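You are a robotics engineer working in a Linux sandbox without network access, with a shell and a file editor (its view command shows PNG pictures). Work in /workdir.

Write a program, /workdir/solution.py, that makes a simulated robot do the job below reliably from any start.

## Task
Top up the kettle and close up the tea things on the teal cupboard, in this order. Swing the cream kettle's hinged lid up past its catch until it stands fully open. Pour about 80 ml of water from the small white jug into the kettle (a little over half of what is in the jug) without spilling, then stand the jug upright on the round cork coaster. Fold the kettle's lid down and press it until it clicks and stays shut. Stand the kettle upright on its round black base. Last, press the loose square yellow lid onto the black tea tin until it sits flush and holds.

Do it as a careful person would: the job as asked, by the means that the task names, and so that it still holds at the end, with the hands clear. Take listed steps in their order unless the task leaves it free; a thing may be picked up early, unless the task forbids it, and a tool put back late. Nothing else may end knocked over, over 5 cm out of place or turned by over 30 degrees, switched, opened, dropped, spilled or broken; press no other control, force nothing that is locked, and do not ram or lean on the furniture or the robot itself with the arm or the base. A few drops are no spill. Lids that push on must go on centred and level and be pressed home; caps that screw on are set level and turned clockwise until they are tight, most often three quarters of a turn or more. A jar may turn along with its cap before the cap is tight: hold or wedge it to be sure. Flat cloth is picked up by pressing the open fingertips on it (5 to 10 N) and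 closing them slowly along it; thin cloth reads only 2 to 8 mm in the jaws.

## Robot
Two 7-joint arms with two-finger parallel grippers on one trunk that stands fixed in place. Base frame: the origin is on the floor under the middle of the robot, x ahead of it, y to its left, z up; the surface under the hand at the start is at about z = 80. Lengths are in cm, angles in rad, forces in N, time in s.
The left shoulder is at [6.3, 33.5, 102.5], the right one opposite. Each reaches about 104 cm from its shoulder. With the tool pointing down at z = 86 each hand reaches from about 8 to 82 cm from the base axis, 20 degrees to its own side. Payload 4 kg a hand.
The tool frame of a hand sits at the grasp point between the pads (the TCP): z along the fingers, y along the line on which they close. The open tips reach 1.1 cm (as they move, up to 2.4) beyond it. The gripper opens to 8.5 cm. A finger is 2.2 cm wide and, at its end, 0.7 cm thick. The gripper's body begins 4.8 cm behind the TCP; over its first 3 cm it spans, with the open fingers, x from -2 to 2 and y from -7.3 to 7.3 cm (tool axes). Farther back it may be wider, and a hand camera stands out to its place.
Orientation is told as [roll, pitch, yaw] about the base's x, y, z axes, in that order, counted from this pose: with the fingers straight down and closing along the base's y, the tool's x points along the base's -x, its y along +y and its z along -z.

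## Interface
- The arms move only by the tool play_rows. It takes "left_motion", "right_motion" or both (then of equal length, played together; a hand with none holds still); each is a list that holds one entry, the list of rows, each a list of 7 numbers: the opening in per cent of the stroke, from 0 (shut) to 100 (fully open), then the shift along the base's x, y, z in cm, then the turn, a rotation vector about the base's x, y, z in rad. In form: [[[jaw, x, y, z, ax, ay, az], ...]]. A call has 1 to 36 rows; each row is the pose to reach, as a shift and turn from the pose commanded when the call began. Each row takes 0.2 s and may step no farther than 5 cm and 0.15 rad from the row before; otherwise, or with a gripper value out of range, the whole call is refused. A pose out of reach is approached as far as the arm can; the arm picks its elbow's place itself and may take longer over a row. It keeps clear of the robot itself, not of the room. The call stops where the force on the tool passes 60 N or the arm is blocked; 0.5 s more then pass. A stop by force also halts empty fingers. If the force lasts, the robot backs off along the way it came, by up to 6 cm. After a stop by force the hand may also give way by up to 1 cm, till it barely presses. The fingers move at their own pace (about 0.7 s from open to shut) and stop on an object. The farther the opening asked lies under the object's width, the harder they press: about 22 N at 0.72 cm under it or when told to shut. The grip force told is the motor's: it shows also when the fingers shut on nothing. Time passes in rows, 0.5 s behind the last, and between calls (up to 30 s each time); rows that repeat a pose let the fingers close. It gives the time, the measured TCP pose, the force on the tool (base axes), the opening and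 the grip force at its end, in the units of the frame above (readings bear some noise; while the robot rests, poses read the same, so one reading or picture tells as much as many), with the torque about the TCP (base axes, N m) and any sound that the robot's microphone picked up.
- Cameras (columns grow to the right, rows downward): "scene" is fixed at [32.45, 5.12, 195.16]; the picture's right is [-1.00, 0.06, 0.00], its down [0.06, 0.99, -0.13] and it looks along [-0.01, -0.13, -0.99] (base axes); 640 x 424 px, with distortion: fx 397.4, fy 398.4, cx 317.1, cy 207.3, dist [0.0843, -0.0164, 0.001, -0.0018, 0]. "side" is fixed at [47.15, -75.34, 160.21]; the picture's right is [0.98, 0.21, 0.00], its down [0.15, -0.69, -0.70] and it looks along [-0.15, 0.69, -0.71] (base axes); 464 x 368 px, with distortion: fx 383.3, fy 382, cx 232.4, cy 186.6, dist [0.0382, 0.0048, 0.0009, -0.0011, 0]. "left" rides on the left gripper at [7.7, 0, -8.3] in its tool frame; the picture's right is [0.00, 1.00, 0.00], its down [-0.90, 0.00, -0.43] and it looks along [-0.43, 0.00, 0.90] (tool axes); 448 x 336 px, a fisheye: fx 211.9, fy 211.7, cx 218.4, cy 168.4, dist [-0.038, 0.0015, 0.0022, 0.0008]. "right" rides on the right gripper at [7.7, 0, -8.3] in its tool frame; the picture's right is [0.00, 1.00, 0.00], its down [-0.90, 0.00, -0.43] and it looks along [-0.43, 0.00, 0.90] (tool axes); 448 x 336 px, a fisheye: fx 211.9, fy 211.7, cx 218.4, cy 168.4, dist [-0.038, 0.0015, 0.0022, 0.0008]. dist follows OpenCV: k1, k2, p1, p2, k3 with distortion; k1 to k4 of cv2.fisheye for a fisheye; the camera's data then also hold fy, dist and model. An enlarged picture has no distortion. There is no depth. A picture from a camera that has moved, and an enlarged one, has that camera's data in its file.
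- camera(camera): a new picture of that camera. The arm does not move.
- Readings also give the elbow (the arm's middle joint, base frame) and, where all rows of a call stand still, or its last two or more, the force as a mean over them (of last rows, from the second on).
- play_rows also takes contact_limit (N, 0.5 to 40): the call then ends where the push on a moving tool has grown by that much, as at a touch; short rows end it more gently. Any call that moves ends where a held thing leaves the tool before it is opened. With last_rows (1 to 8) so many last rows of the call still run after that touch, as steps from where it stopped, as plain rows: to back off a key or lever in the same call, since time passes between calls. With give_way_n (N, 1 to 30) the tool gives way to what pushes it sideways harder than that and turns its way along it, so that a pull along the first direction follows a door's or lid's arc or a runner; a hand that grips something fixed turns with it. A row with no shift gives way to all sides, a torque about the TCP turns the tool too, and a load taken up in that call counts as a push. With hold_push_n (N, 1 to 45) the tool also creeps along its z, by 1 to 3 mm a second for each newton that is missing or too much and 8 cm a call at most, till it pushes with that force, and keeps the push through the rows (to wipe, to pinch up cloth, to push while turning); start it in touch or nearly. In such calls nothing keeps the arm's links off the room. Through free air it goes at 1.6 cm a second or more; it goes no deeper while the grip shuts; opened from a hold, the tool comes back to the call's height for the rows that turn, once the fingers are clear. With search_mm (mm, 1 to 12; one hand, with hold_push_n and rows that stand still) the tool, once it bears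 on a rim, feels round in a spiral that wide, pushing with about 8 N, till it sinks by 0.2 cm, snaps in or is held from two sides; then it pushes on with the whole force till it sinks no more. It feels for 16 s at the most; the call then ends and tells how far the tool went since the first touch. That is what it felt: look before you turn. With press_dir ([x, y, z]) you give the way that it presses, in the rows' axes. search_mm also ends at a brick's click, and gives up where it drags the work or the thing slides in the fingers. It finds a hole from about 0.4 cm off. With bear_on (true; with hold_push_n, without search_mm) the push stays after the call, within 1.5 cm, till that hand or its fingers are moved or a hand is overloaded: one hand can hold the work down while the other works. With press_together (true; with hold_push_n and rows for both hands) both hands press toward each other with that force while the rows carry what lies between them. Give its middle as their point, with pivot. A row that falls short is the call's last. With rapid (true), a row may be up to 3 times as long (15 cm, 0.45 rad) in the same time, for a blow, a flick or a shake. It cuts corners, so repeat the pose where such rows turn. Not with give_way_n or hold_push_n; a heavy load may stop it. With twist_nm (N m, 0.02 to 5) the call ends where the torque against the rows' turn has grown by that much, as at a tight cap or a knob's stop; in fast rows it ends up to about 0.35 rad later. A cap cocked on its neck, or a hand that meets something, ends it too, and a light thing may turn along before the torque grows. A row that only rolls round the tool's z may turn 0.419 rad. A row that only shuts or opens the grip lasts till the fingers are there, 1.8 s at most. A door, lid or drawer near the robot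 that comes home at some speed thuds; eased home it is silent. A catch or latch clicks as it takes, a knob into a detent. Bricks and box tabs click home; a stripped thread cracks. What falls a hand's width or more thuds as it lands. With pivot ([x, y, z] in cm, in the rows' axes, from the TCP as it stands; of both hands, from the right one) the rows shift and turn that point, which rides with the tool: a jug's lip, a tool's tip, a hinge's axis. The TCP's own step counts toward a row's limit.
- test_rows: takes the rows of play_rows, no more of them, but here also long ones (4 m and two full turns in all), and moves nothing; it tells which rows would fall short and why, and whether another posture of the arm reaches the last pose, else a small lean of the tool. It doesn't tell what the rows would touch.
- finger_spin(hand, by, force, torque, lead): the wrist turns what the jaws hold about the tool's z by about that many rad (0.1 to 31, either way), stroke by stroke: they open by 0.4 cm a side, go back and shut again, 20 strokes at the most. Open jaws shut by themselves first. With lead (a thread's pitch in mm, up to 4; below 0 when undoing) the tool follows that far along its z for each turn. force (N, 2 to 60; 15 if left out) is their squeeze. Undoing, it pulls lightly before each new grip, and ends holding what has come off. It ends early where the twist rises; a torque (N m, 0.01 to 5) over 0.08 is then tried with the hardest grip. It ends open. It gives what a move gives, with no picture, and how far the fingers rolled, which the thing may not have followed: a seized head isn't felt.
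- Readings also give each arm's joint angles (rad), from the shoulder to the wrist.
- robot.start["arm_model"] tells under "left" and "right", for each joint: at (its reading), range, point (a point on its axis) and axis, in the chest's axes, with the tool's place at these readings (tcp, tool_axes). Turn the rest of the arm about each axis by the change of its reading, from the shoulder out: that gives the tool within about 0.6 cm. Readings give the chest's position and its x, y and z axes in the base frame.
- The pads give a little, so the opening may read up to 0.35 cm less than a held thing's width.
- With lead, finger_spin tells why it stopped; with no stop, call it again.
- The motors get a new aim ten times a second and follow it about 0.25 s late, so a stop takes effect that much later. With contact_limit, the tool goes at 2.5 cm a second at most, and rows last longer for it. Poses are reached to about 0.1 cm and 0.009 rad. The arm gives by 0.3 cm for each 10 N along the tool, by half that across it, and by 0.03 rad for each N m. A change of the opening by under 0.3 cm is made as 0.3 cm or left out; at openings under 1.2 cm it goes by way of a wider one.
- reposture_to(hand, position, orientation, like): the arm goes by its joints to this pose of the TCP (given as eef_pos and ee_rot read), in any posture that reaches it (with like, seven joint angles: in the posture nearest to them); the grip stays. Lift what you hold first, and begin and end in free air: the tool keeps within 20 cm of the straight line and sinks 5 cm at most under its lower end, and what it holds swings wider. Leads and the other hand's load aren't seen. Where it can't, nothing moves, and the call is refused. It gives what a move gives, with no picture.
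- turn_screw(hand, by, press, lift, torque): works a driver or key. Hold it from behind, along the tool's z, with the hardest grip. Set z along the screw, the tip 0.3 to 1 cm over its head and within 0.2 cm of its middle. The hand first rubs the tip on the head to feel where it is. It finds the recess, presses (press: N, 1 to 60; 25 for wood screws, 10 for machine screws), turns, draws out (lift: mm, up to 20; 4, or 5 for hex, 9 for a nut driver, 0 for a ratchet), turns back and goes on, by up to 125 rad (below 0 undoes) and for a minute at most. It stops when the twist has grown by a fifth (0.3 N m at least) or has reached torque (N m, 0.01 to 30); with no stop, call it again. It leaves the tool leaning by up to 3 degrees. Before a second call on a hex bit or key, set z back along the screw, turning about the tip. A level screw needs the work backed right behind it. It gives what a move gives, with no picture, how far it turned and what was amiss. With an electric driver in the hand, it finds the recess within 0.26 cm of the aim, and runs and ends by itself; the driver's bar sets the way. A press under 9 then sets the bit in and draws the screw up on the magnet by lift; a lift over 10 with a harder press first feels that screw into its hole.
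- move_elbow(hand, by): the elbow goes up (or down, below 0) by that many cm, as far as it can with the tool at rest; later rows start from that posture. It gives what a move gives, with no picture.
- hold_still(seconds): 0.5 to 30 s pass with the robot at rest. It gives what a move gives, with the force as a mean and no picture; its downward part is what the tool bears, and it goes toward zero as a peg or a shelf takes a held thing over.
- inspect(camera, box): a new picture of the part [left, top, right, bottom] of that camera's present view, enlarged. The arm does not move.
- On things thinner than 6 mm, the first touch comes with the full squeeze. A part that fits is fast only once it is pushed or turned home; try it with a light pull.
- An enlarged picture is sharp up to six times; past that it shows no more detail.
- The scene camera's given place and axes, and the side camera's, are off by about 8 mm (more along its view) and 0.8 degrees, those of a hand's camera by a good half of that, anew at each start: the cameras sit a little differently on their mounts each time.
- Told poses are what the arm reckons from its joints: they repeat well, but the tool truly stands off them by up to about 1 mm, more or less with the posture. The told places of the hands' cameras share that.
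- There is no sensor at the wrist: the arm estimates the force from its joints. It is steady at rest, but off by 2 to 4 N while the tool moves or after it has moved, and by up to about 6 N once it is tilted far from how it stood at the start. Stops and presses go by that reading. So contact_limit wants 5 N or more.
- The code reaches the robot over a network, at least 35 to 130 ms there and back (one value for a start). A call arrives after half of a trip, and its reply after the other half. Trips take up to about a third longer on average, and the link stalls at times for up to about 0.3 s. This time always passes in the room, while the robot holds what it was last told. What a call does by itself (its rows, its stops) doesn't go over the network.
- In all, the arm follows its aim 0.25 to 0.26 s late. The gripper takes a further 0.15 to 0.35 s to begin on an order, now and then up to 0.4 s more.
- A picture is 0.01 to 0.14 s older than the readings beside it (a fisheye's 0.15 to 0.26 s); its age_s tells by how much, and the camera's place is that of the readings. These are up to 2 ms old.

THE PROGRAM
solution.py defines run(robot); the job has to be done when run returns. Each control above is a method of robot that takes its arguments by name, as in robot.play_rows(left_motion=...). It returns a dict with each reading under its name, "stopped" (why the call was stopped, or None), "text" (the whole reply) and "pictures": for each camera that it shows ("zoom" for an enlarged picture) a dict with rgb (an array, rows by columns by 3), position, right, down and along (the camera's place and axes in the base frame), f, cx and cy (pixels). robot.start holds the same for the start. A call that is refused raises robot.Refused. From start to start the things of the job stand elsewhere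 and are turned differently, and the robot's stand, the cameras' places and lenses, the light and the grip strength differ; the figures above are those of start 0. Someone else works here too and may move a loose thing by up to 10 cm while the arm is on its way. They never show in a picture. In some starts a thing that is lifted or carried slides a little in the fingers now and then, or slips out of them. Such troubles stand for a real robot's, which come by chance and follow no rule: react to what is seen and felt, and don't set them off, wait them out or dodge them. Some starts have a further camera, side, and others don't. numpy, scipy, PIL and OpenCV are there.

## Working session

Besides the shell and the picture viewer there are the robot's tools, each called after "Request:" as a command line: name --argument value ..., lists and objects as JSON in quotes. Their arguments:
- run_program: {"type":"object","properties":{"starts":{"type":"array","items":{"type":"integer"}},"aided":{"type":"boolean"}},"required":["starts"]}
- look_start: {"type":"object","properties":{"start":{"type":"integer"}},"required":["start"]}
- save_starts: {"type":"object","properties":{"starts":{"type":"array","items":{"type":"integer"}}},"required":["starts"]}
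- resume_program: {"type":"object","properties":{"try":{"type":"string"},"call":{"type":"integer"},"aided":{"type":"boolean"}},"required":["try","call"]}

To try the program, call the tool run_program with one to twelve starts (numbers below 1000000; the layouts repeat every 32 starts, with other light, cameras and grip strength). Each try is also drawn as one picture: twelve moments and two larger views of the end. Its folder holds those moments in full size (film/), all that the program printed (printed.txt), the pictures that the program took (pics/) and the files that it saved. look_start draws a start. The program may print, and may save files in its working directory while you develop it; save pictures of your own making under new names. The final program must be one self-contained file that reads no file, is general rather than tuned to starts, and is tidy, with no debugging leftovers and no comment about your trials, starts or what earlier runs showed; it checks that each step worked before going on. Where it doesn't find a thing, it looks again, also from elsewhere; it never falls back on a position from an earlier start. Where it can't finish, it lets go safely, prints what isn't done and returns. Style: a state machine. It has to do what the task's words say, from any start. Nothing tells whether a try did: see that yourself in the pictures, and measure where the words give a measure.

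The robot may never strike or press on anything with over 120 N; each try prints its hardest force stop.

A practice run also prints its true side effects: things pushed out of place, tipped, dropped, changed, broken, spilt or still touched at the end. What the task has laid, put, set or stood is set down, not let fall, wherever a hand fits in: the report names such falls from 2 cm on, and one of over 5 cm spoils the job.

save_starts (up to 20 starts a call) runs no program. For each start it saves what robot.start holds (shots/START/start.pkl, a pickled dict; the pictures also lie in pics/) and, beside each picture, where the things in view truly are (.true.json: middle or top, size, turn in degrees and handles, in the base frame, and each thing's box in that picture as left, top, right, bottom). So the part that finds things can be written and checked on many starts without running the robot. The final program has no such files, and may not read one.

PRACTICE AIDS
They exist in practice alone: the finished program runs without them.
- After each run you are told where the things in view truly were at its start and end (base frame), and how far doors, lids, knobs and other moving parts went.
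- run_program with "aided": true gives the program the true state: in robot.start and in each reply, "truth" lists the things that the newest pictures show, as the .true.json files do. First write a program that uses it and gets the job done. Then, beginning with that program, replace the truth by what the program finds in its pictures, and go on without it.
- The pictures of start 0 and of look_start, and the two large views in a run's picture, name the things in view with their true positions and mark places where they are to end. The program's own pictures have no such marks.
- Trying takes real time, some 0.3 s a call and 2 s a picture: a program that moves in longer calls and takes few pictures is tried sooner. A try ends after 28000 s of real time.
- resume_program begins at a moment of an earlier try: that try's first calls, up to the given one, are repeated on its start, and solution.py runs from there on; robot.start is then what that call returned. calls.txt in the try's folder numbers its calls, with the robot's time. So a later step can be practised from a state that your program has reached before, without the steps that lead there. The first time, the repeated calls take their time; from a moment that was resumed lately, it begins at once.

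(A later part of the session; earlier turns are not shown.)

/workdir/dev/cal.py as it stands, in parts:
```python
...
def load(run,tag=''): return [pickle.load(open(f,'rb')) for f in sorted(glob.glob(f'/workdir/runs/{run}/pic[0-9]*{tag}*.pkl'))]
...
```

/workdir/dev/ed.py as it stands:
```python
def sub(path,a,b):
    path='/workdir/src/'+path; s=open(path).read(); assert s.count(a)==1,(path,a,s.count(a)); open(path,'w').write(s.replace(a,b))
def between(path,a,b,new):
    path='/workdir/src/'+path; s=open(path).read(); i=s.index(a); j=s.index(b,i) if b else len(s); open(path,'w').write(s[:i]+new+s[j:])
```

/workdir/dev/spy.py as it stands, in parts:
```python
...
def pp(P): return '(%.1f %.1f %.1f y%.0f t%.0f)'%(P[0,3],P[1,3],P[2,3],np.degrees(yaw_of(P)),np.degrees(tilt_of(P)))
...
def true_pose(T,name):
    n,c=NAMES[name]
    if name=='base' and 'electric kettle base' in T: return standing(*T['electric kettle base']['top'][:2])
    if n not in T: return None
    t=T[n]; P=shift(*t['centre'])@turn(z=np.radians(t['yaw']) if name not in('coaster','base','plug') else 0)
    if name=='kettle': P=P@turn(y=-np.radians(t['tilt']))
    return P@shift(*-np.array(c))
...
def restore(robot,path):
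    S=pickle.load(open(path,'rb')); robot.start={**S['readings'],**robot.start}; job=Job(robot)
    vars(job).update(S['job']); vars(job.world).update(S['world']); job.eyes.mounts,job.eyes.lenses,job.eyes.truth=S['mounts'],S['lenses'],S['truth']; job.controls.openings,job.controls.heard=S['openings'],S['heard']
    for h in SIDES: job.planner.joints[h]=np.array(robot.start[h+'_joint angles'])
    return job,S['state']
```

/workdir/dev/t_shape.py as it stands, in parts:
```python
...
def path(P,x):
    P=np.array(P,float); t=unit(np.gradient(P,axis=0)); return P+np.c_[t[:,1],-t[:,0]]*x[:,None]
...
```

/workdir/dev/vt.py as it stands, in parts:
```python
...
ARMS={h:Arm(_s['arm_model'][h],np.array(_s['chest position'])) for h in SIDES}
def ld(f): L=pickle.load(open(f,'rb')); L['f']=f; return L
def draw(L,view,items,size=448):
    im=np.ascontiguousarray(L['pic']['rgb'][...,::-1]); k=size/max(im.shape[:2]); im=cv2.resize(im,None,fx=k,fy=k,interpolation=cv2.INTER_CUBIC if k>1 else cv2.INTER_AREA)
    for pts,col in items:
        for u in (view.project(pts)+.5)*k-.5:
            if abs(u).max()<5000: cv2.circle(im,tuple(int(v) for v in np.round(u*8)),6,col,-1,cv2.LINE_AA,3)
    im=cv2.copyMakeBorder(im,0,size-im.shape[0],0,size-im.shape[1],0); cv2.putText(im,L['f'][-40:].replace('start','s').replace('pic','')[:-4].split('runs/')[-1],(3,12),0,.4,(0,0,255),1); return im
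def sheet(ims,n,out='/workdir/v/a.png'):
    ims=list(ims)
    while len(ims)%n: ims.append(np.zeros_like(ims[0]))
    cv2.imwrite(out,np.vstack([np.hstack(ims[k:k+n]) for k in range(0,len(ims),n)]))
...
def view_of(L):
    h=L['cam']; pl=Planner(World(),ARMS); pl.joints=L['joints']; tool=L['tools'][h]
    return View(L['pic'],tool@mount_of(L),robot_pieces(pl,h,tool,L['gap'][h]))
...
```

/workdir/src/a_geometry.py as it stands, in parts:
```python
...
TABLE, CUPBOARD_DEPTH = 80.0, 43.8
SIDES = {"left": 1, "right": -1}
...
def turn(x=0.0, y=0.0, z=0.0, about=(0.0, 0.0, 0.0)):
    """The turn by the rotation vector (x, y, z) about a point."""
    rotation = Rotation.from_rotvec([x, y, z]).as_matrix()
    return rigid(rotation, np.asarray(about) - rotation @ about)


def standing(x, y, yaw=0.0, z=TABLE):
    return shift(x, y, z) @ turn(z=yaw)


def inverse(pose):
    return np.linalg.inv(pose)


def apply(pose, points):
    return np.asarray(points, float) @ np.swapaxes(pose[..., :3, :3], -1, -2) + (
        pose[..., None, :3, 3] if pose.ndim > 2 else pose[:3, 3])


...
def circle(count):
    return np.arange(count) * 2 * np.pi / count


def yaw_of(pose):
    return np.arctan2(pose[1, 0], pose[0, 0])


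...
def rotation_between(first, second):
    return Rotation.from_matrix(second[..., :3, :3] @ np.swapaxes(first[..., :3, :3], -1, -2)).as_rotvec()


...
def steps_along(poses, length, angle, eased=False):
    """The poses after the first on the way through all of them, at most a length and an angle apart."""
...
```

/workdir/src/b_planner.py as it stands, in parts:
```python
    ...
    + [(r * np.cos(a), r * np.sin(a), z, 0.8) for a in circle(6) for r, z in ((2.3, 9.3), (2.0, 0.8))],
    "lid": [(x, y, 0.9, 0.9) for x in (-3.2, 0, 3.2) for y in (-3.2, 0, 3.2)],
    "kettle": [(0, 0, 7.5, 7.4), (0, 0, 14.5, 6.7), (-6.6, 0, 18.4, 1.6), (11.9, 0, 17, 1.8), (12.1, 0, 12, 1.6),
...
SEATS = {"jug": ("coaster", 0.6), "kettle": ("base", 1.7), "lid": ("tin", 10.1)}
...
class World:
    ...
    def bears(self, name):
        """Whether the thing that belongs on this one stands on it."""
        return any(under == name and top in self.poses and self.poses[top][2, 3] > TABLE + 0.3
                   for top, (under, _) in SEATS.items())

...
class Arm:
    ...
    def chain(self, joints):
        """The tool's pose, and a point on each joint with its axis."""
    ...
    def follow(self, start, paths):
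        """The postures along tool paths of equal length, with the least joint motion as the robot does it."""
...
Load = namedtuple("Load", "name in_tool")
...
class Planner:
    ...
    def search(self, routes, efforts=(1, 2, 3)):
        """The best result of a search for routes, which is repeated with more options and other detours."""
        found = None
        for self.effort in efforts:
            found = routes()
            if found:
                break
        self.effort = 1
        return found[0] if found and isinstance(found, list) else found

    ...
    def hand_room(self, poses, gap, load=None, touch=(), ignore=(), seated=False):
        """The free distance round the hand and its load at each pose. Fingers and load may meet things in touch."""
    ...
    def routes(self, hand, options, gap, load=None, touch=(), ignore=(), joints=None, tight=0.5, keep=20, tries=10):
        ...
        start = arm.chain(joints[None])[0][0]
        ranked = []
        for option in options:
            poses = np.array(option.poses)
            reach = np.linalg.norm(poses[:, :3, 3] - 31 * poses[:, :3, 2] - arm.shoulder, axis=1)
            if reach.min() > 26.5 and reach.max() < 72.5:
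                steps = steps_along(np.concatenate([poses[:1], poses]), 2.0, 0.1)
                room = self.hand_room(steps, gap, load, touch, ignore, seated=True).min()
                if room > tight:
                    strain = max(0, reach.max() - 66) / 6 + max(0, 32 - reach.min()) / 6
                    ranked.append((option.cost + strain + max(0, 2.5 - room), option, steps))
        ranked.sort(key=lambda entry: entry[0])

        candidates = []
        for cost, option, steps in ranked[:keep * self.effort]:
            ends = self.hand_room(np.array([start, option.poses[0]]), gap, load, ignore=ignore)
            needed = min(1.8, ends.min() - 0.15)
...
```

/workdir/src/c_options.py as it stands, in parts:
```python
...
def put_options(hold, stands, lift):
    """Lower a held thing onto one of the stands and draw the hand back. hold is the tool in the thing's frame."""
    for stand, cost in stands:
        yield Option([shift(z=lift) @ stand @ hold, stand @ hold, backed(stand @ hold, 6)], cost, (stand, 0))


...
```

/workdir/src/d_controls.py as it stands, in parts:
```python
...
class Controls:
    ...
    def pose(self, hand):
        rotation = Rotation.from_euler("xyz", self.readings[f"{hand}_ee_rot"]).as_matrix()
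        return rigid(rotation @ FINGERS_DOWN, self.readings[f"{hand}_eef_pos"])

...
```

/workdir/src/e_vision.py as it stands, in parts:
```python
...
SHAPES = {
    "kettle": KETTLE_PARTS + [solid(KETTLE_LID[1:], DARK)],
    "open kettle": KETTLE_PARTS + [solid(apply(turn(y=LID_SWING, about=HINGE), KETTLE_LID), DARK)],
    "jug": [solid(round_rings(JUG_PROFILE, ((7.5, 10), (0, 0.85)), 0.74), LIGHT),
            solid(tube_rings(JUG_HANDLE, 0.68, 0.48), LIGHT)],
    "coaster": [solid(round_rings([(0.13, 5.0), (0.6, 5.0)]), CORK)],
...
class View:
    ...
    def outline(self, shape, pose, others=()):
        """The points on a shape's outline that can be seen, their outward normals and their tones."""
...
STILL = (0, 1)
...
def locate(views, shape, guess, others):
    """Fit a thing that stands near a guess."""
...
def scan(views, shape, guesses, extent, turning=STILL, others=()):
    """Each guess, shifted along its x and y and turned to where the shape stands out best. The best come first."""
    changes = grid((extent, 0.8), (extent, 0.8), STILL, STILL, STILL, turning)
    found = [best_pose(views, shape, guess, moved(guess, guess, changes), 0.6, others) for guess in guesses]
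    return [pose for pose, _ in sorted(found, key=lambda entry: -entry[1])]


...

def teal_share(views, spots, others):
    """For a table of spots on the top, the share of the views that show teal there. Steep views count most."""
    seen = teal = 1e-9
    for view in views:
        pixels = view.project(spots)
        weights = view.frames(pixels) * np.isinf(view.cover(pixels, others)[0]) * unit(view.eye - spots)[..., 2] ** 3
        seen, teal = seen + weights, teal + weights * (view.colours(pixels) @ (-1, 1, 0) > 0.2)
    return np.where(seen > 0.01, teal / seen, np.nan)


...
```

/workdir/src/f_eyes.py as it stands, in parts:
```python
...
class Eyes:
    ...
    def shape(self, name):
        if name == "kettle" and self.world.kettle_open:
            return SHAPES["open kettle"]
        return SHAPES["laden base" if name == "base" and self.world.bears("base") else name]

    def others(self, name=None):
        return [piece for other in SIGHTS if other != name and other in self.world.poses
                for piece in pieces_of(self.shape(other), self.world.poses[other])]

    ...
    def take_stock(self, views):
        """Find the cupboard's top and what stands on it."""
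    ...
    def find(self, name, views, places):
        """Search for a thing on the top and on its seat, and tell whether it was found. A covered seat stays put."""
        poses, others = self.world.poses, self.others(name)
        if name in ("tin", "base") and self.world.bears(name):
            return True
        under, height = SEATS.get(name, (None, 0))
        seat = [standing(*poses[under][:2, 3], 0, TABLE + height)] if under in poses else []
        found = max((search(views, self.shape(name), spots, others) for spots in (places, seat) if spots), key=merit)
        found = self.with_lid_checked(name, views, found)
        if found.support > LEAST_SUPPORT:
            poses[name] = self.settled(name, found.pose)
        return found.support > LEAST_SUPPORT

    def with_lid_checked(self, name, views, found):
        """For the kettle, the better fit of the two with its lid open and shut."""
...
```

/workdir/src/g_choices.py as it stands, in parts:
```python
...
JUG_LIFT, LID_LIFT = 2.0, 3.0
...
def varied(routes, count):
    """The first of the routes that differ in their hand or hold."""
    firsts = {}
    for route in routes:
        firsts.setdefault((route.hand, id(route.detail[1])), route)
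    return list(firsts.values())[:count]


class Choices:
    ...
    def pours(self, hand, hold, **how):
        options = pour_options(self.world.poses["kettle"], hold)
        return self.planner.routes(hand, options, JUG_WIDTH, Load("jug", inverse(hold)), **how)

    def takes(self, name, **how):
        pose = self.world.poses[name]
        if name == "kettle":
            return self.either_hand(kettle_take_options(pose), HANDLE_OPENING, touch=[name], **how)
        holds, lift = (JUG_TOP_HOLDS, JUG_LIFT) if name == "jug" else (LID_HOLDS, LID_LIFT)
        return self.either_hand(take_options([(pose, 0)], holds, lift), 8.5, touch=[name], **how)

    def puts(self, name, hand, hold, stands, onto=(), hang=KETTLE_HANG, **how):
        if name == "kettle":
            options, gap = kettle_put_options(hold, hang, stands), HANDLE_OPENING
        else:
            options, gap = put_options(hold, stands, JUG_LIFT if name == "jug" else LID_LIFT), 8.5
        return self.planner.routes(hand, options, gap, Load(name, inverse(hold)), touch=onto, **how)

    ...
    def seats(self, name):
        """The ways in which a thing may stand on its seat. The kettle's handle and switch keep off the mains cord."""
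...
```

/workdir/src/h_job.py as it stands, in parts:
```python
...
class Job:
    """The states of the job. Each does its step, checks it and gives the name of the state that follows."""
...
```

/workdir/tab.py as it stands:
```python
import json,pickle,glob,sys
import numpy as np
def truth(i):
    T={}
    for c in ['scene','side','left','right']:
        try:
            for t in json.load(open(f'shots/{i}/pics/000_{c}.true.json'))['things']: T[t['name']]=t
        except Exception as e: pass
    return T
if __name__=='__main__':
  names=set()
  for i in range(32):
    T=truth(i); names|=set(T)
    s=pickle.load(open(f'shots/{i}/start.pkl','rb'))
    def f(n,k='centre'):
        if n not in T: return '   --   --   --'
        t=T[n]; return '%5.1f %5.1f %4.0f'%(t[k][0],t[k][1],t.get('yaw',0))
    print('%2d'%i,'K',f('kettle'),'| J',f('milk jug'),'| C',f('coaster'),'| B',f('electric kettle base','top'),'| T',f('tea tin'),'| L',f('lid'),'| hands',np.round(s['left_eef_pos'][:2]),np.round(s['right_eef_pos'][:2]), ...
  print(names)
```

```bash
cd /workdir; cat dev/fake.py; cat dev/plan_test3.py; cat dev/t_stock.py; cat > /tmp/a.py <<'E'
exec(open('/workdir/dev/vt.py').read())
for n in (74,75):
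    S=pickle.load(open(f'/workdir/runs/036_start119/state{n:03d}.pkl','rb')); r=S['readings']
    print({k:r[k] for k in r if k.startswith('left')}, r['text'][:400])
    j=np.array(r['left_joint angles']); t,p,a=ARMS['left'].chain(j[None]); print(t[0],p[0])
print(ARMS['left'].limits)
E
python /tmp/a.py; grep -h "robot's body\|out of reach" runs/0[23]*/log.txt | cut -c1-170 | head
```

```text
"""Kinematic stand-in for the robot: runs the job's logic on layouts without physics or pictures."""
import sys,time,pickle,subprocess,glob; sys.path.insert(0,'/workdir')
exec(''.join(open(f).read() for f in sorted(glob.glob('/workdir/src/[a-z]_*.py'))))
from tab import truth
np.set_printoptions(precision=2,suppress=True,linewidth=200)
def pp(P): return '(%.1f %.1f %.1f y%.0f t%.0f)'%(P[0,3],P[1,3],P[2,3],np.degrees(yaw_of(P)),np.degrees(tilt_of(P)))
def layout(i):
    T=truth(i%32)
    off={6:(0,0),7:(5,-5),9:(5,-5),12:(15,5),13:(0,0),20:(0,5),29:(5,0)}.get(i%32) or ((T['lid']['centre'][0]-46,T['lid']['centre'][1]-27) if 'lid' in T else (0,0))
    def P(n,o=0,k='centre'): return standing(*T[n][k][:2],np.radians(T[n]['yaw']))@shift(-o)
    poses=dict(kettle=P('kettle',2.8),jug=P('milk jug',1.8),coaster=P('coaster'),base=P('electric kettle base',0,'top'),tin=P('tea tin'),lid=standing(46+off[0],27+off[1]),timer=standing(57+off[0],38+off[1]),spoon=standing(35+off[0],37+off[1]),plug=standing(68.3+off[0],-46+off[1],0,98))
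    if i>=32:
        rng=np.random.default_rng(i); w=World(); w.wall=68.1+off[0]; w.poses=poses
        for n in ('kettle','jug','coaster','tin','lid'):
            for _ in range(200):
                Q=shift(*rng.uniform(-6,6,2))@poses[n]@turn(z=rng.uniform(-3,3)); C=np.array(w.cylinders(n)); c=apply(Q,C[:,:3]*(1,1,0)); c[:,2]=80.3
                if w.room(c,C[:,2],{n:np.True_},np.True_).min()>1.5 and Q[0,3]>24.3+off[0]+(8 if n=='kettle' else 5): poses[n]=Q; break
    return poses,68.1+off[0]
class Fake:
    class Refused(Exception): pass
    def __init__(s,i):
        s.start=pickle.load(open(f'/workdir/shots/{i%32}/start.pkl','rb')); s.poses,s.wall=layout(i); s.open=False; s.t=0; s.held=None; s.text=''
        s.arms={h:Arm(s.start['arm_model'][h],np.array(s.start['chest position'])) for h in SIDES}; s.q={h:a.rest.copy() for h,a in s.arms.items()}; s.gap={h:8.5 for h in SIDES}; s.log=[]
    def tool(s,h): return s.arms[h].chain(s.q[h][None])[0][0]
    def reply(s):
        r=dict(stopped=None,text=s.text,time_s=s.t); s.text=''
        for h in SIDES:
            T=s.tool(h); r[h+'_eef_pos']=T[:3,3]; r[h+'_ee_rot']=Rotation.from_matrix(T[:3,:3]@FINGERS_DOWN).as_euler('xyz'); r[h+'_finger_gap']=s.gap[h]; r[h+'_joint angles']=s.q[h]; r[h+'_wrist_force']=np.zeros(3)
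        return r
    def play_rows(s,left_motion=None,right_motion=None,**k):
        h='left' if left_motion else 'right'; rows=np.array((left_motion or right_motion)[0]); T=s.tool(h); assert len(rows)<=36
        if 'hold_push_n' in k:
            s.text='heard: snap' if s.gap[h]==0 else 'heard: click'; return s.reply()
        P=np.array([T]+[rigid(turn(*r[4:])[:3,:3]@T[:3,:3],T[:3,3]+r[1:4]) for r in rows]); d,a=apart(P[:-1],P[1:])
        if d.max()>5 or a.max()>.15: raise s.Refused('row too long')
        for G in steps_along(P,2.5,.08): s.q[h]=np.clip(s.arms[h].follow(s.q[h],G[None,None])[0][0,-1],*s.arms[h].limits.T)
        s.t+=.2*len(rows)+.6; T=s.tool(h); want=rows[-1,0]*.085
        if s.held and s.held[0]==h and s.held[1]!='knob': s.poses[s.held[1]]=T@s.held[2]
        if want>s.gap[h]+.1 or (want>1 and not s.held):
            if s.held and s.held[0]==h:
                if s.held[1]=='knob': s.open=T[2,3]>106
                else: P=s.poses[s.held[1]]; s.poses[s.held[1]]=standing(*P[:2,3],yaw_of(P),80+min((0,.6,1.7,10.1),key=lambda z:abs(80+z-P[2,3])))
                s.held=None
            s.gap[h]=want
        elif want<1 and not s.held:
            s.gap[h]=0; K=s.poses['kettle']
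            for n,p,w in (('knob',apply(K@turn(y=LID_SWING*s.open,about=HINGE),KNOB),2.4),('kettle',apply(K,(8.3,0,18.7)),2.38),('jug',apply(s.poses['jug'],(0,0,8.8)),6),('jug',apply(s.poses['jug'],(0,0,6.15)),7.1),('lid',apply(s.poses['lid'],(0,0,1.6)),8.1)):
                if np.linalg.norm(p-T[:3,3])<(2 if n=='knob' else 1): s.gap[h]=w; s.held=(h,n,None if n=='knob' else inverse(T)@s.poses[n]); s.log.append(h[0]+':'+n)
        return s.reply()
    def reposture_to(s,hand,position,orientation,like):
        G=rigid(Rotation.from_euler('xyz',orientation).as_matrix()@FINGERS_DOWN,position); s.q[hand]=s.arms[hand].follow(np.array(like),np.array([[G]*4]))[0][0,-1]; s.t+=3; return s.reply()
    def hold_still(s,seconds): return s.reply()
class FakeEyes(Eyes):
    def picture(s,h): pass
    def close_up(s,*a): pass
    def calibrate(s,h): pass
    def take_stock(s,v): R=s.controls.robot; s.world.poses=dict(R.poses); s.world.wall=R.wall; s.world.kettle_open=R.open
    def confirm(s,name,hand):
        R=s.controls.robot
        if name=='kettle': s.world.kettle_open=R.open
        s.world.poses[name]=R.poses[name]; return R.poses[name]
    def hold_on(s,name,hand,hold): return inverse(s.controls.robot.poses[name])@s.controls.pose(hand)
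    def water(s,*a): s.fills=getattr(s,'fills',[70,70,70,70,85,150]); return s.fills.pop() if len(s.fills)>1 else 70
Eyes=FakeEyes
if __name__=='__main__':
    P=print
    for i in map(int,sys.argv[1:]):
        R=Fake(i); t=time.time(); said=[]; print=lambda *a: said.append(' '.join(map(str,a))) if not str(a[0]).startswith('   ') else None
        run(R); ok=all(np.linalg.norm((R.poses[a]-R.poses[b])[:2,3])<1 for a,b in(('jug','coaster'),('kettle','base'),('lid','tin')))
        P(i,'ok ' if ok else 'BAD','%3.0fs cpu %3.0fs'%(R.t,time.time()-t),' '.join(R.log),'|',' | '.join(said[:5]),flush=True)
import sys; sys.path.insert(0,'/workdir/dev')
from plan_test import *
exec(open('/workdir/src/g_choices.py').read())
def pp(P): return '(%.0f %.0f %.0f)'%(P[0,3],P[1,3],np.degrees(yaw_of(P)))
def pr(p): return '%s%.1f+%.1f'%(p[0].hand[0],p[0].cost,p[1].cost)
for i in map(int,sys.argv[1:]):
    t=time.time(); w,pl=setup(i); out=[pp(w.poses['kettle'])]; c=Choices(w,pl)
    for h in SIDES: pl.joints[h]=pl.routes(h,park_options(h),8.5)[0].joints
    if not c.kettle_serves(tight=1.0):
        m=c.kettle_move(tight=1.0)
        if m: w.poses['kettle']=m[1].detail; out.append('kmove '+pr(m)+pp(m[1].detail))
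        else: out.append('NO-KMOVE')
    out.append('open '+fmt(c.swings(True,tight=.3))); w.kettle_open=True
    if not c.pouring_take(tight=.8):
        m=c.jug_move(tight=.8)
        if m: out.append('jmove '+pr(m)+pp(w.poses['jug'])+pp(m[1].detail)); w.poses['jug']=m[1].detail
        else: out.append('NO-JMOVE')
    tk=c.pouring_take(tight=.4)
    if tk:
        p=c.pours(tk.hand,tk.detail[1],joints=tk.joints,tight=.4); out.append('take %s%.1f pour %s'%(tk.hand[0],tk.cost,fmt(p))+(' h%.1f'%p[0].detail[1] if p else ''))
    else: out.append('NO-TAKE')
    w.poses['jug']=w.poses['coaster']
    out.append('close '+fmt(c.swings(False,tight=.3))); w.kettle_open=False
    m=c.transfers('kettle',c.stands_on('base'),['base'],tight=.3); out.append('kettle '+(pr(m[0]) if m else 'NO')); w.poses['kettle']=w.poses['base']
    m=c.transfers('lid',c.stands_on('tin'),['tin'],tight=.2); out.append('lid '+(pr(m[0]) if m else 'NO'))
    print(i,' | '.join(out),'%.0fs'%(time.time()-t),flush=True)
exec(open('/workdir/dev/vt.py').read())
runs=sorted(set(os.path.dirname(f) for f in files('survey')))[int(sys.argv[1])::int(sys.argv[2])]
for r in runs:
    Ls=[ld(f) for f in files('survey',os.path.basename(r))[:4]]; V=[view_of(L) for L in Ls]; T=dict(ld(files('scene',os.path.basename(r))[0])['truth']); t0=time.time()
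    W=World(); E=Eyes(W,None,None); out='%s %s w%.1f'%(r[-11:],E.take_stock(V),W.wall)
    for n in('kettle','base','lid','coaster','tin','jug'):
        P=true_pose(T,n); F=W.poses[n]; a=np.degrees(yaw_of(inverse(P)@F)); a=(a+45)%90-45 if n in('lid','tin') else 0 if n in('base','coaster') else a
        out+=' %s %.1f/%.0f'%(n[:3],np.linalg.norm((F-P)[:3,3]),a)
    print(out,W.kettle_open,[tuple(np.round([c[0],c[1],c[4]]).astype(int).tolist()) for c in W.clutter],'%.0fs'%(time.time()-t0),flush=True)
{'left_eef_pos': [30.27, -2.06, 88.01], 'left_ee_rot': [-0.005, 1.005, 1.042], 'left_wrist_force': [-0.9, -1.3, -5.1], 'left_moment': [0.13, 0.16, 0.0], 'left_finger_gap': 7.07, 'left_gripper_force': 42.8, 'left_joint angles': [0.283, 0.73, -0.051, 2.044, -1.148, 1.089, 2.726], 'left_elbow': [33.09, 25.7, 133.87], 'left_mean force': [-0.8, -1.33, -5.06], "left joints allow a turn about the tool's z of": [0.349, -5.934]} 1.19 times; it has an f, cx and cy of its own
[[-0.27 -0.86 -0.42 30.17]
 [-0.46  0.5  -0.73 -2.06]
 [ 0.84 -0.   -0.54 88.  ]
 [ 0.    0.    0.    1.  ]] [[  5.99  32.99  89.64]
 [  6.14  33.51 102.48]
 [ 19.79  30.2  118.15]
 [ 33.06  25.68 133.85]
 [ 39.77  22.08 114.44]
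 [ 43.3   20.54 104.57]
 [ 36.21   8.31  95.62]]
{'left_eef_pos': [32.14, -22.54, 110.12], 'left_ee_rot': [-0.001, 1.005, 2.356], 'left_wrist_force': [0.8, 0.1, -4.7], 'left_moment': [-0.07, -0.05, -0.11], 'left_finger_gap': 7.07, 'left_gripper_force': 42.1, 'left_joint angles': [2.307, 0.569, 1.421, 1.883, -0.953, 0.239, 0.394], 'left_elbow': [-8.8, 15.11, 137.6], 'left_mean force': [-0.8, -1.33, -5.06], "left joints allow a turn about the tool's z of": [4.538, 0.0], 'left hand out of reach, approached as far as the arm can': "row 26 (row 26: the arm would meet the robot's body; short by 1.9 cm and 0.087 rad)"} time_s: 192.3
left_eef_pos: [32.14, -22.54, 110.12]
left_ee_rot: [-0.001, 1.005, 2.356]
left_wrist_force: [0.8, 0.1, -4.7]
left_moment: [-0.07, -0.05, -0.11]
left_finger_gap: 7.07
left_gripper_force: 42.1
left_joint angles: [2.307, 0.569, 1.421, 1.883, -0.953, 0.239, 0.394]
left_elbow: [-8.8, 15.11, 137.6]
left hand out of reach, approached as far as the arm can: row 26 (row 26: the arm would meet
[[  0.38  -0.71   0.6   32.16]
 [ -0.38  -0.71  -0.6  -22.55]
 [  0.84   0.    -0.54 110.15]
 [  0.     0.     0.     1.  ]] [[  5.99  32.99  89.64]
 [  6.39  32.63 102.48]
 [ -0.75  23.8  120.2 ]
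 [ -8.79  15.07 137.58]
 [  5.96   2.28 130.26]
 [ 13.66  -4.07 126.71]
 [ 23.66 -14.08 117.76]]
[[-3.05  3.05]
 [-2.2   2.2 ]
 [-3.05  3.05]
 [ 0.03  2.53]
 [-3.05  3.05]
 [-2.04  2.04]
 [-3.05  3.05]]
     ~ 75 left hand out of reach, approached as far as the arm can: row 26 (row 26: the arm would meet the robot's body; short by 1.9 cm and 0.087 rad)
```

```bash
cd /workdir; cat >> dev/vt.py <<'E'
class Dummy:
    class Refused(Exception): pass
def job_at(path):
    S=pickle.load(open('/workdir/runs/'+path,'rb')); R=Dummy(); R.start={**_s,**S['readings']}; job=Job(R)
    vars(job).update(S['job']); vars(job.world).update(S['world']); job.eyes.mounts,job.eyes.lenses=S['mounts'],S['lenses']; job.controls.openings,job.controls.heard=S['openings'],S['heard']
    for h in SIDES: job.planner.joints[h]=np.array(R.start[h+'_joint angles'])
    return job
E
cat > /tmp/a.py <<'E'
exec(open('/workdir/dev/vt.py').read())
job=job_at('036_start119/state074.pkl')
for k in range(2):
  rs=job.choices.pours('left',job.hold,tight=.3,tries=16)
  for r in rs[:6]:
    arm=ARMS['left']; st=job.controls.pose('left'); tr=steps_along([st]+r.way,3,.12); q,pl=arm.follow(job.planner.joints['left'],tr[None])
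    print('%.2f'%r.cost,pp(r.poses[0]),[pp(w) for w in r.way[:-1]],q[0,-1],pl[0,-1,1], q[0,:,6].max().round(2))
E
python /tmp/a.py
```

```text
3.36 (43.4 -23.8 108.3 y-14 t58) ['(30.2 -2.0 111.1 y-120 t58)', '(33.2 -11.4 111.9 y-68 t58)'] [ 1.13  0.61 -0.34  1.41 -1.8  -1.1   1.36] [ 16.5   11.62 137.17] 2.65
3.62 (38.0 -19.7 108.3 y-59 t58) ['(30.2 -2.0 114.0 y-120 t58)', '(20.4 -17.2 115.8 y-90 t58)', '(38.0 -19.7 113.3 y-59 t58)'] [ 0.79  0.26 -0.27  1.96 -0.61 -0.1   0.65] [ 13.67  26.4  143.32] 2.65
3.72 (39.4 -21.5 108.3 y-44 t58) ['(30.2 -2.0 104.8 y-120 t58)', '(24.9 -22.5 116.0 y-117 t58)', '(39.4 -21.5 112.5 y-44 t58)'] [ 1.87  0.42  0.94  1.88 -0.5   0.03  0.12] [  1.53  16.18 140.8 ] 2.65
3.78 (39.8 -22.9 108.3 y-29 t58) ['(30.2 -2.0 101.9 y-120 t58)', '(31.6 -19.5 115.4 y-35 t58)', '(39.8 -22.9 112.3 y-29 t58)'] [ 1.08  0.45 -0.34  1.67 -1.7  -0.82  1.34] [ 15.    17.21 140.43] 2.65
4.12 (39.4 -21.5 108.3 y-44 t58) ['(30.2 -2.0 104.6 y-120 t58)', '(31.8 -22.0 114.6 y-82 t58)', '(39.4 -21.5 113.2 y-44 t58)'] [ 1.86  0.41  0.93  1.88 -0.38  0.03  0.  ] [  1.67  16.23 140.84] 2.65
4.12 (39.4 -21.5 108.3 y-44 t58) ['(30.2 -2.0 103.1 y-120 t58)', '(35.3 -23.2 109.9 y-82 t58)'] [ 1.83  0.4   0.88  1.88 -2.54 -0.03  2.17] [  1.5   16.98 141.14] 2.65
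3.36 (43.4 -23.8 108.3 y-14 t58) ['(30.2 -2.0 107.4 y-120 t58)', '(23.9 -20.7 111.5 y-68 t58)'] [ 1.17  0.6  -0.28  1.41 -1.83 -1.07  1.37] [ 15.66  11.51 137.35] 2.65
3.43 (41.3 -22.9 108.3 y-29 t58) ['(30.2 -2.0 104.3 y-120 t58)', '(29.7 -21.1 111.2 y-75 t58)'] [ 1.13  0.45 -0.23  1.66 -1.73 -0.75  1.37] [ 14.13  16.91 140.5 ] 2.65
3.57 (45.8 -24.1 108.3 y1 t58) ['(30.2 -2.0 100.6 y-120 t58)', '(39.5 -13.0 111.2 y-60 t58)'] [ 1.31  0.75 -0.05  1.1  -2.04 -1.26  1.43] [ 13.69   5.5  133.39] 2.65
3.58 (41.3 -22.9 108.3 y-29 t58) ['(30.2 -2.0 102.5 y-120 t58)', '(32.1 -21.8 111.1 y-75 t58)'] [ 1.18  0.44 -0.16  1.67 -1.76 -0.72  1.38] [ 13.24  16.71 140.6 ] 2.65
3.58 (43.4 -23.8 108.3 y-14 t58) ['(30.2 -2.0 102.5 y-120 t58)', '(31.5 -15.1 111.0 y-68 t58)'] [ 1.26  0.59 -0.13  1.41 -1.9  -1.01  1.39] [ 13.61  11.16 137.63] 2.65
3.76 (36.5 -19.7 108.3 y-59 t58) ['(30.2 -2.0 100.4 y-120 t58)', '(20.4 -21.9 110.8 y-90 t58)'] [ 1.31  0.23  0.31  2.   -2.52  0.1   2.48] [  8.66  24.1  143.52] 2.65
```

```bash
cd /workdir; cat > /tmp/a.py <<'E'
exec(open('/workdir/dev/vt.py').read())
job=job_at('036_start119/state085.pkl')
Ls=[ld(f'/workdir/runs/036_start119/pic{n:03d}_survey.pkl') for n in range(20,24)]; V=[view_of(L) for L in Ls]
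_search=search
def search(views,shape,spots,others):
    guesses = [scan(views, shape, [place @ turn(z=angle) for angle in circle(10)], 1.6, (0.3, 0.1), others)[0]
               for place in scan(views, shape, spots, 4.8, STILL, others)[:5]]
    fs=[locate(views, shape, guess, others) for guess in guesses]
    print([k for k in SHAPES if SHAPES[k] is shape],[(pp(f.pose),'%.2f/%d'%f[1:]) for f in fs])
    return max(fs,key=merit)
job.eyes.take_stock(V)
print({n:pp(p) for n,p in job.world.poses.items()})
P=true_pose(Ls[-1]['truth'],'jug'); print(pp(P), locate(V,SHAPES['jug'],P,job.eyes.others('jug'))[1:])
sheet([draw(L,v,[(apply(P,v.outline(SHAPES['jug'],P,job.eyes.others('jug'))[0]),(0,255,0))]) for L,v in zip(Ls,V)],2)
E
python /tmp/a.py
```

```text
['open kettle'] [('(46.2 -15.1 80.0 y1 t0)', '0.72/536'), ('(25.6 -23.2 80.0 y93 t0)', '0.18/129'), ('(25.6 -19.4 80.0 y71 t0)', '0.13/168'), ('(46.2 -15.1 80.0 y1 t0)', '0.72/538'), ('(45.4 35.4 80.0 y-4 t0)', '0.11/458')]
['open kettle'] [('(38.1 -37.0 81.9 y47 t10)', '0.13/343')]
['base'] [('(38.0 -38.5 80.0 y102 t0)', '0.94/128'), ('(46.6 -16.9 80.0 y119 t0)', '0.15/46'), ('(46.6 -17.4 80.0 y-6 t0)', '0.07/39'), ('(38.0 -38.5 80.0 y108 t0)', '0.95/128'), ('(29.0 -26.0 80.0 y125 t0)', '0.07/85')]
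['lid'] [('(46.3 22.2 80.0 y90 t0)', '0.83/437'), ('(35.1 19.8 80.0 y123 t0)', '0.38/321'), ('(34.5 19.8 80.0 y57 t0)', '0.41/299'), ('(34.6 19.8 80.0 y54 t0)', '0.42/295'), ('(36.0 18.1 80.0 y28 t0)', '0.40/393')]
['lid'] [('(54.7 8.4 89.8 y-6 t5)', '0.24/306')]
['coaster'] [('(34.8 18.4 80.0 y-6 t0)', '0.98/165'), ('(34.8 18.4 80.0 y-6 t0)', '0.98/165'), ('(46.7 22.3 80.0 y-17 t0)', '0.18/60'), ('(34.8 18.4 80.0 y25 t0)', '0.98/165'), ('(34.8 18.4 80.0 y47 t0)', '0.99/163')]
['tin'] [('(55.0 8.5 80.0 y-6 t0)', '0.61/238'), ('(55.0 8.5 80.0 y84 t0)', '0.62/239'), ('(24.8 -36.9 80.0 y89 t0)', '0.48/93'), ('(54.9 8.6 80.0 y165 t0)', '0.62/239'), ('(55.0 8.5 80.0 y170 t0)', '0.59/237')]
['jug'] [('(42.0 -13.6 80.0 y-113 t0)', '0.62/122'), ('(41.9 -17.5 80.0 y114 t0)', '0.50/103'), ('(45.6 -11.6 80.0 y-161 t0)', '0.79/34'), ('(50.1 -14.0 80.0 y142 t0)', '0.83/42'), ('(41.8 -15.5 80.0 y55 t0)', '0.74/78')]
['jug'] [('(35.1 16.9 80.6 y56 t0)', '0.18/275')]
{'kettle': '(46.2 -15.1 80.0 y1 t0)', 'base': '(38.0 -38.5 80.0 y108 t0)', 'lid': '(46.3 22.2 80.0 y90 t0)', 'coaster': '(34.8 18.4 80.0 y47 t0)', 'tin': '(55.0 8.5 80.0 y84 t0)', 'jug': '(41.8 -15.5 80.0 y55 t0)', 'plug': '(68.2 -51.3 97.4 y0 t0)', 'clutter': '(0.0 0.0 80.0 y0 t0)'}
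(30.4 -9.0 80.0 y135 t0) (np.float64(0.658160598348591), 256)
```

View /workdir/v/a.png

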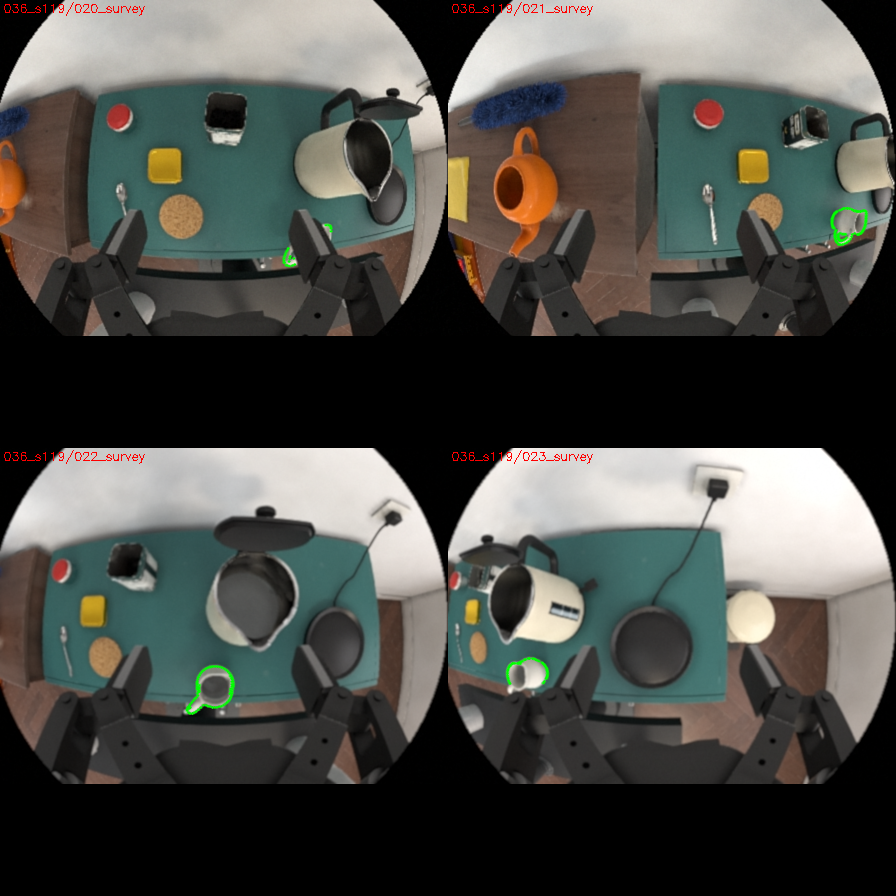

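```bash
cd /workdir; grep -n "set_lid call" -A3 runs/036_start110/log.txt | head -8; f=$(grep -m1 "set_lid call" runs/036_start110/log.txt | cut -d' ' -f3); cat > /tmp/a.py <<E
exec(open('/workdir/dev/vt.py').read())
job=job_at('036_start110/state$f.pkl'); c=job.choices; W=job.world
print(W.wall,{n:pp(p) for n,p in W.poses.items()},np.array(W.clutter))
tk=c.takes('lid',keep=40,tight=.2); print(len(tk))
for t in varied(tk,30):
    h=t.detail[1]; opts=list(put_options(h,c.seats('lid'),LID_LIFT))
    rooms=[job.planner.hand_room(np.array(o.poses),8.5,Load('lid',inverse(h)),['tin'],seated=True).min() for o in opts]
    print(t.hand,'%.1f'%t.cost,pp(h),h[:3,2],np.array(rooms),[ '%.1f'%p.cost for p in c.puts('lid',t.hand,h,c.seats('lid'),['tin'],joints=t.joints,tight=.2)])
E
python /tmp/a.py
```

```text
40:set_lid call 122 t304
41-   034 l study_lid (46.0 27.0 80.0 y179 t0) s0.79/112 err [0.02 0.01 0.  ] y-1 true tilt 0
42-  TROUBLE found no way to carry the yellow lid
43-recover call 126 t313
--
45:set_lid call 139 t333
46-   039 l study_lid (46.0 27.0 80.0 y89 t0) s0.81/110 err [0.01 0.   0.  ] y-1 true tilt 0
47-  TROUBLE found no way to carry the yellow lid
68.2 {'kettle': '(45.2 -42.9 81.7 y-105 t1)', 'base': '(45.1 -42.9 80.0 y119 t0)', 'lid': '(46.3 27.3 80.0 y178 t0)', 'coaster': '(48.7 3.9 80.0 y-17 t0)', 'tin': '(63.3 19.3 80.0 y163 t0)', 'jug': '(48.9 4.0 80.6 y178 t0)', 'plug': '(68.2 -46.3 97.4 y0 t0)', 'clutter': '(0.0 0.0 80.0 y0 t0)'} [[58.   39.    3.62  0.    4.65]
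 [40.   38.5   2.46  0.    2.32]
 [61.   40.    2.46  0.    2.32]]
24
left 0.3 (0.0 0.0 1.4 y180 t0) [ 0.  0. -1.] [-4.71 -2.13 -0.75 -2.13] []
left 0.3 (0.0 0.0 1.4 y90 t0) [ 0.  0. -1.] [-2.13 -4.71 -2.13 -0.75] []
left 0.5 (0.0 0.0 1.4 y-90 t0) [ 0.  0. -1.] [-2.13 -0.75 -2.13 -4.71] []
left 0.9 (0.0 0.0 1.7 y180 t11) [ 0.2  -0.   -0.98] [-7.76 -2.98  0.02 -1.63] []
left 0.9 (0.0 0.0 1.7 y90 t11) [-0.   -0.2  -0.98] [-1.63 -7.76 -2.98  0.02] []
left 0.9 (0.0 0.0 1.7 y90 t11) [ 0.    0.2  -0.98] [-2.98 -2.7  -1.63 -7.69] []
left 0.9 (0.0 0.0 1.7 y180 t11) [-0.2   0.   -0.98] [-2.7  -1.63 -7.69 -2.98] []
left 1.0 (0.0 0.0 1.7 y-90 t11) [ 0.    0.2  -0.98] [-2.98  0.02 -1.63 -7.76] []
left 1.3 (0.0 0.0 1.7 y-90 t11) [-0.   -0.2  -0.98] [-1.63 -7.69 -2.98 -2.7 ] []
left 1.3 (0.0 0.0 1.4 y-0 t0) [ 0.  0. -1.] [-0.75 -2.13 -4.71 -2.13] []
left 1.5 (0.0 0.0 1.9 y90 t23) [-0.   -0.39 -0.92] [ -1.33 -14.43  -4.95   0.02] []
left 1.6 (0.0 0.0 1.9 y90 t23) [ 0.    0.39 -0.92] [ -4.95  -0.47  -1.33 -14.43] []
left 1.6 (0.0 0.0 1.9 y-90 t23) [ 0.    0.39 -0.92] [ -4.95   0.02  -1.33 -14.43] []
right 1.7 (0.0 0.0 1.7 y-90 t11) [-0.   -0.2  -0.98] [-1.63 -7.69 -2.98 -2.7 ] []
right 1.8 (0.0 0.0 1.9 y-90 t23) [-0.   -0.39 -0.92] [ -1.33 -14.43  -4.95  -0.47] []
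left 2.0 (0.0 0.0 1.7 y-0 t11) [-0.2   0.   -0.98] [ 0.02 -1.63 -7.76 -2.98] []
left 2.0 (0.0 0.0 1.7 y-0 t11) [ 0.2   0.   -0.98] [-7.69 -2.98 -2.7  -1.63] []
left 2.4 (0.0 0.0 1.9 y-90 t23) [-0.   -0.39 -0.92] [ -1.33 -14.43  -4.95  -0.47] []
right 2.4 (0.0 0.0 1.9 y-0 t23) [-0.39  0.   -0.92] [  0.02  -1.33 -14.43  -4.95] []
right 2.6 (0.0 0.0 1.9 y90 t23) [-0.   -0.39 -0.92] [ -1.33 -14.43  -4.95   0.02] []
left 2.8 (0.0 0.0 1.9 y180 t23) [ 0.39 -0.   -0.92] [-14.43  -4.95   0.02  -1.33] []
left 3.1 (0.0 0.0 1.9 y180 t23) [-0.39  0.   -0.92] [ -0.47  -1.33 -14.43  -4.95] []
left 3.5 (0.0 0.0 1.9 y-0 t23) [-0.39  0.   -0.92] [  0.02  -1.33 -14.43  -4.95] []
left 4.8 (0.0 0.0 1.9 y-0 t23) [ 0.39  0.   -0.92] [-14.43  -4.95  -0.47  -1.33] []
```

```bash
cd /workdir; python - <<'E'
import sys; sys.path.insert(0,'/workdir/dev')
from ed import *
sub('b_planner.py','''"lid": [(x, y, 0.9, 0.9) for x in (-3.2, 0, 3.2) for y in (-3.2, 0, 3.2)],''','''"lid": [(x, y, 0.9, 0.9) for x in (-2.9, 0, 2.9) for y in (-2.9, 0, 2.9)],''')
sub('b_planner.py','''                if room > tight:''','''                if room > tight - 0.15 * (self.effort - 1):''')
sub('b_planner.py','''which is repeated with more options and other detours."""''','''which is repeated with more options and less room to spare."""''')
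between('e_vision.py','def search(views','def teal_share','''def search(views, shape, spots, others, vacant):
    """Fit a thing that stands on a vacant place round one of the spots, turned any way."""
    places = list(filter(vacant, scan(views, shape, spots, 4.8, STILL, others)))
    guesses = [scan(views, shape, [place @ turn(z=angle) for angle in circle(10)], 1.6, (0.3, 0.1), others)[0]
               for place in places[:5]]
    return [locate(views, shape, guess, others) for guess in guesses]


''')
between('f_eyes.py','''        poses, others = self.world.poses, self.others(name)
        if name in ("tin", "base")''','''        found = self.with_lid_checked(name, views, found)''','''        poses, shape, others = self.world.poses, self.shape(name), self.others(name)
        if name in ("tin", "base") and self.world.bears(name):
            return True

        def vacant(place):
            return name in ("kettle", "base") or np.linalg.norm((place - poses["kettle"])[:2, 3]) > 9

        under, height = SEATS.get(name, (None, 0))
        fits = search(views, shape, places, others, vacant)
        if under in poses:
            fits += search(views, shape, [standing(*poses[under][:2, 3], 0, TABLE + height)], others, vacant)
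        if name in poses and vacant(poses[name]):
            fits.append(locate(views, shape, standing(*poses[name][:2, 3], yaw_of(poses[name])), others))
        found = max(fits, key=merit)
''')
E
cat > dev/r_plan.py <<'E'
def run(robot):
    job,state=restore(robot,'/workdir/runs/036_start119/state074.pkl'); hand='left'
    rs=job.choices.pours(hand,job.hold,tight=.3,tries=16)
    for r in rs[:9]:
        start=job.controls.pose(hand); P=np.array(list(r.way)+list(r.poses[1:]))
        rows=np.c_[np.zeros(len(P)),P[:,:3,3]-start[:3,3],rotation_between(start,P)]
        t=time.time(); a=robot.test_rows(left_motion=[rows.tolist()]); print(len(r.way),r.joints,{k:v for k,v in a.items() if k!='text' and not k.startswith(('left_','right_','chest'))},a['text'][:300],time.time()-t)
E
./build.sh dev/spy.py dev/r_plan.py
```

```text
1827 solution.py
```

Request:
resume_program --try "036_start119" --call 74

```text
start 119: the program ran to its end; ended at 185 s after 9 calls; force stops 0; side effects: milk jug is still touched; picture: runs/037_start119/film.png
truly, at the start (base frame, cm): kettle lid middle [46.3, -14.9, 99.9], turned to -0.0 degrees (shut 0.0, open 82.0); milk jug middle [40.1, 0.8, 85.0], turned -11.0 degrees; kettle middle [49.1, -15.0, 89.8], turned 0.0 degrees; coaster middle [34.6, 18.4, 80.3], turned -79.0 degrees; electric kettle base top [37.7, -38.7, 81.7], turned -2.0 degrees; tea tin middle [54.7, 8.6, 85.6], turned 174.0 degrees; lid middle [46.0, 22.0, 80.9], turned 0.0 degrees; kettle switch middle [51.5, -24.7, 82.2], turned to -0.0 degrees (shut 0.0, open 14.0); kettle base middle [37.7, -38.7, 81.1], turned -92.0 degrees
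truly, at the end (base frame, cm): kettle lid middle [51.4, -15.0, 105.6], turned to 82.0 degrees (shut 0.0, open 82.0); milk jug middle [28.8, -1.1, 86.9], turned 150.0 degrees; kettle middle [49.2, -15.1, 89.8], turned 0.0 degrees; coaster middle [34.6, 18.4, 80.3], turned -79.0 degrees; electric kettle base top [37.7, -38.7, 81.7], turned -2.0 degrees; tea tin middle [54.7, 8.6, 85.6], turned 174.0 degrees; lid middle [46.0, 22.0, 80.9], turned 0.0 degrees; kettle switch middle [51.7, -24.7, 82.2], turned to 0.0 degrees (shut 0.0, open 14.0); kettle plug middle [66.8, -51.0, 98.0], turned -90.0 degrees; kettle base middle [37.7, -38.7, 81.1], turned -92.0 degrees; teaspoon middle [35.0, 32.0, 80.7], turned 10.0 degrees; kettle cord middle [57.4, -45.8, 85.6]; dial middle [57.0, 33.0, 84.8], turned to 0.0 degrees (shut 0.0, open 355.0); kitchen timer middle [57.0, 33.0, 81.7], turned -90.0 degrees
truly, parts that move: kettle lid turns from 0 (shut) to 82 (open) degrees: -0 at the start, -0 to 82 on the way, 82 at the end; kettle switch turns from 0 (shut) to 14 (open) degrees: -0 at the start, -0 to -0 on the way, 0 at the end; dial turns from 0 (shut) to 355 (open) degrees: 0 at the start, 0 to 0 on the way, 0 at the end
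3 [ 1.21  0.59 -0.21  1.41 -1.86 -1.04  1.38] {'stopped': None, 'every row is in reach': '', 'pictures': {}} every row is in reach 2.840961217880249
4 [ 0.81  0.26 -0.26  1.96 -0.56 -0.09  0.6 ] {'stopped': None, 'every row is in reach': '', 'pictures': {}} every row is in reach 0.784714937210083
4 [ 1.88  0.42  0.95  1.88 -0.69  0.03  0.3 ] {'stopped': None, 'every row is in reach': '', 'pictures': {}} every row is in reach 0.7305307388305664
4 [ 1.22  0.43 -0.14  1.68 -1.77 -0.74  1.36] {'stopped': None, 'every row is in reach': '', 'pictures': {}} every row is in reach 0.8532049655914307
4 [ 1.87  0.42  0.94  1.88 -0.57  0.03  0.18] {'stopped': None, 'every row is in reach': '', 'pictures': {}} every row is in reach 0.5089364051818848
3 [ 1.84  0.4   0.89  1.88 -2.66 -0.03  2.28] {'stopped': None, 'every row is in reach': '', 'pictures': {}} every row is in reach 0.6797084808349609
3 [ 1.37  0.74  0.02  1.11 -2.09 -1.25  1.43] {'stopped': None, 'every row is in reach': '', 'pictures': {}} every row is in reach 1.2291152477264404
4 [ 1.15  0.79 -0.47  1.1  -1.78 -1.46  1.35] {'stopped': None, 'left hand would fall short': "row 2, 3, 8, 9, 10, 11, 12, 13, 14, 15 (row 2: the arm would meet the robot's body; short by 3.1 cm and 0.419 rad; another posture of the arm reaches the last pose)", 'pictures': {}} left hand would fall short: row 2, 3, 8, 9, 10, 11, 12, 13, 14, 15 (row 2: the arm would meet the robot's body; short by 3.1 cm and 0.419 rad; another posture of the arm reaches the last pose) 3.4846580028533936
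3 [ 1.2   0.59 -0.27  1.42 -1.84 -1.09  1.35] {'stopped': None, 'every row is in reach': '', 'pictures': {}} every row is in reach 1.3529174327850342
```

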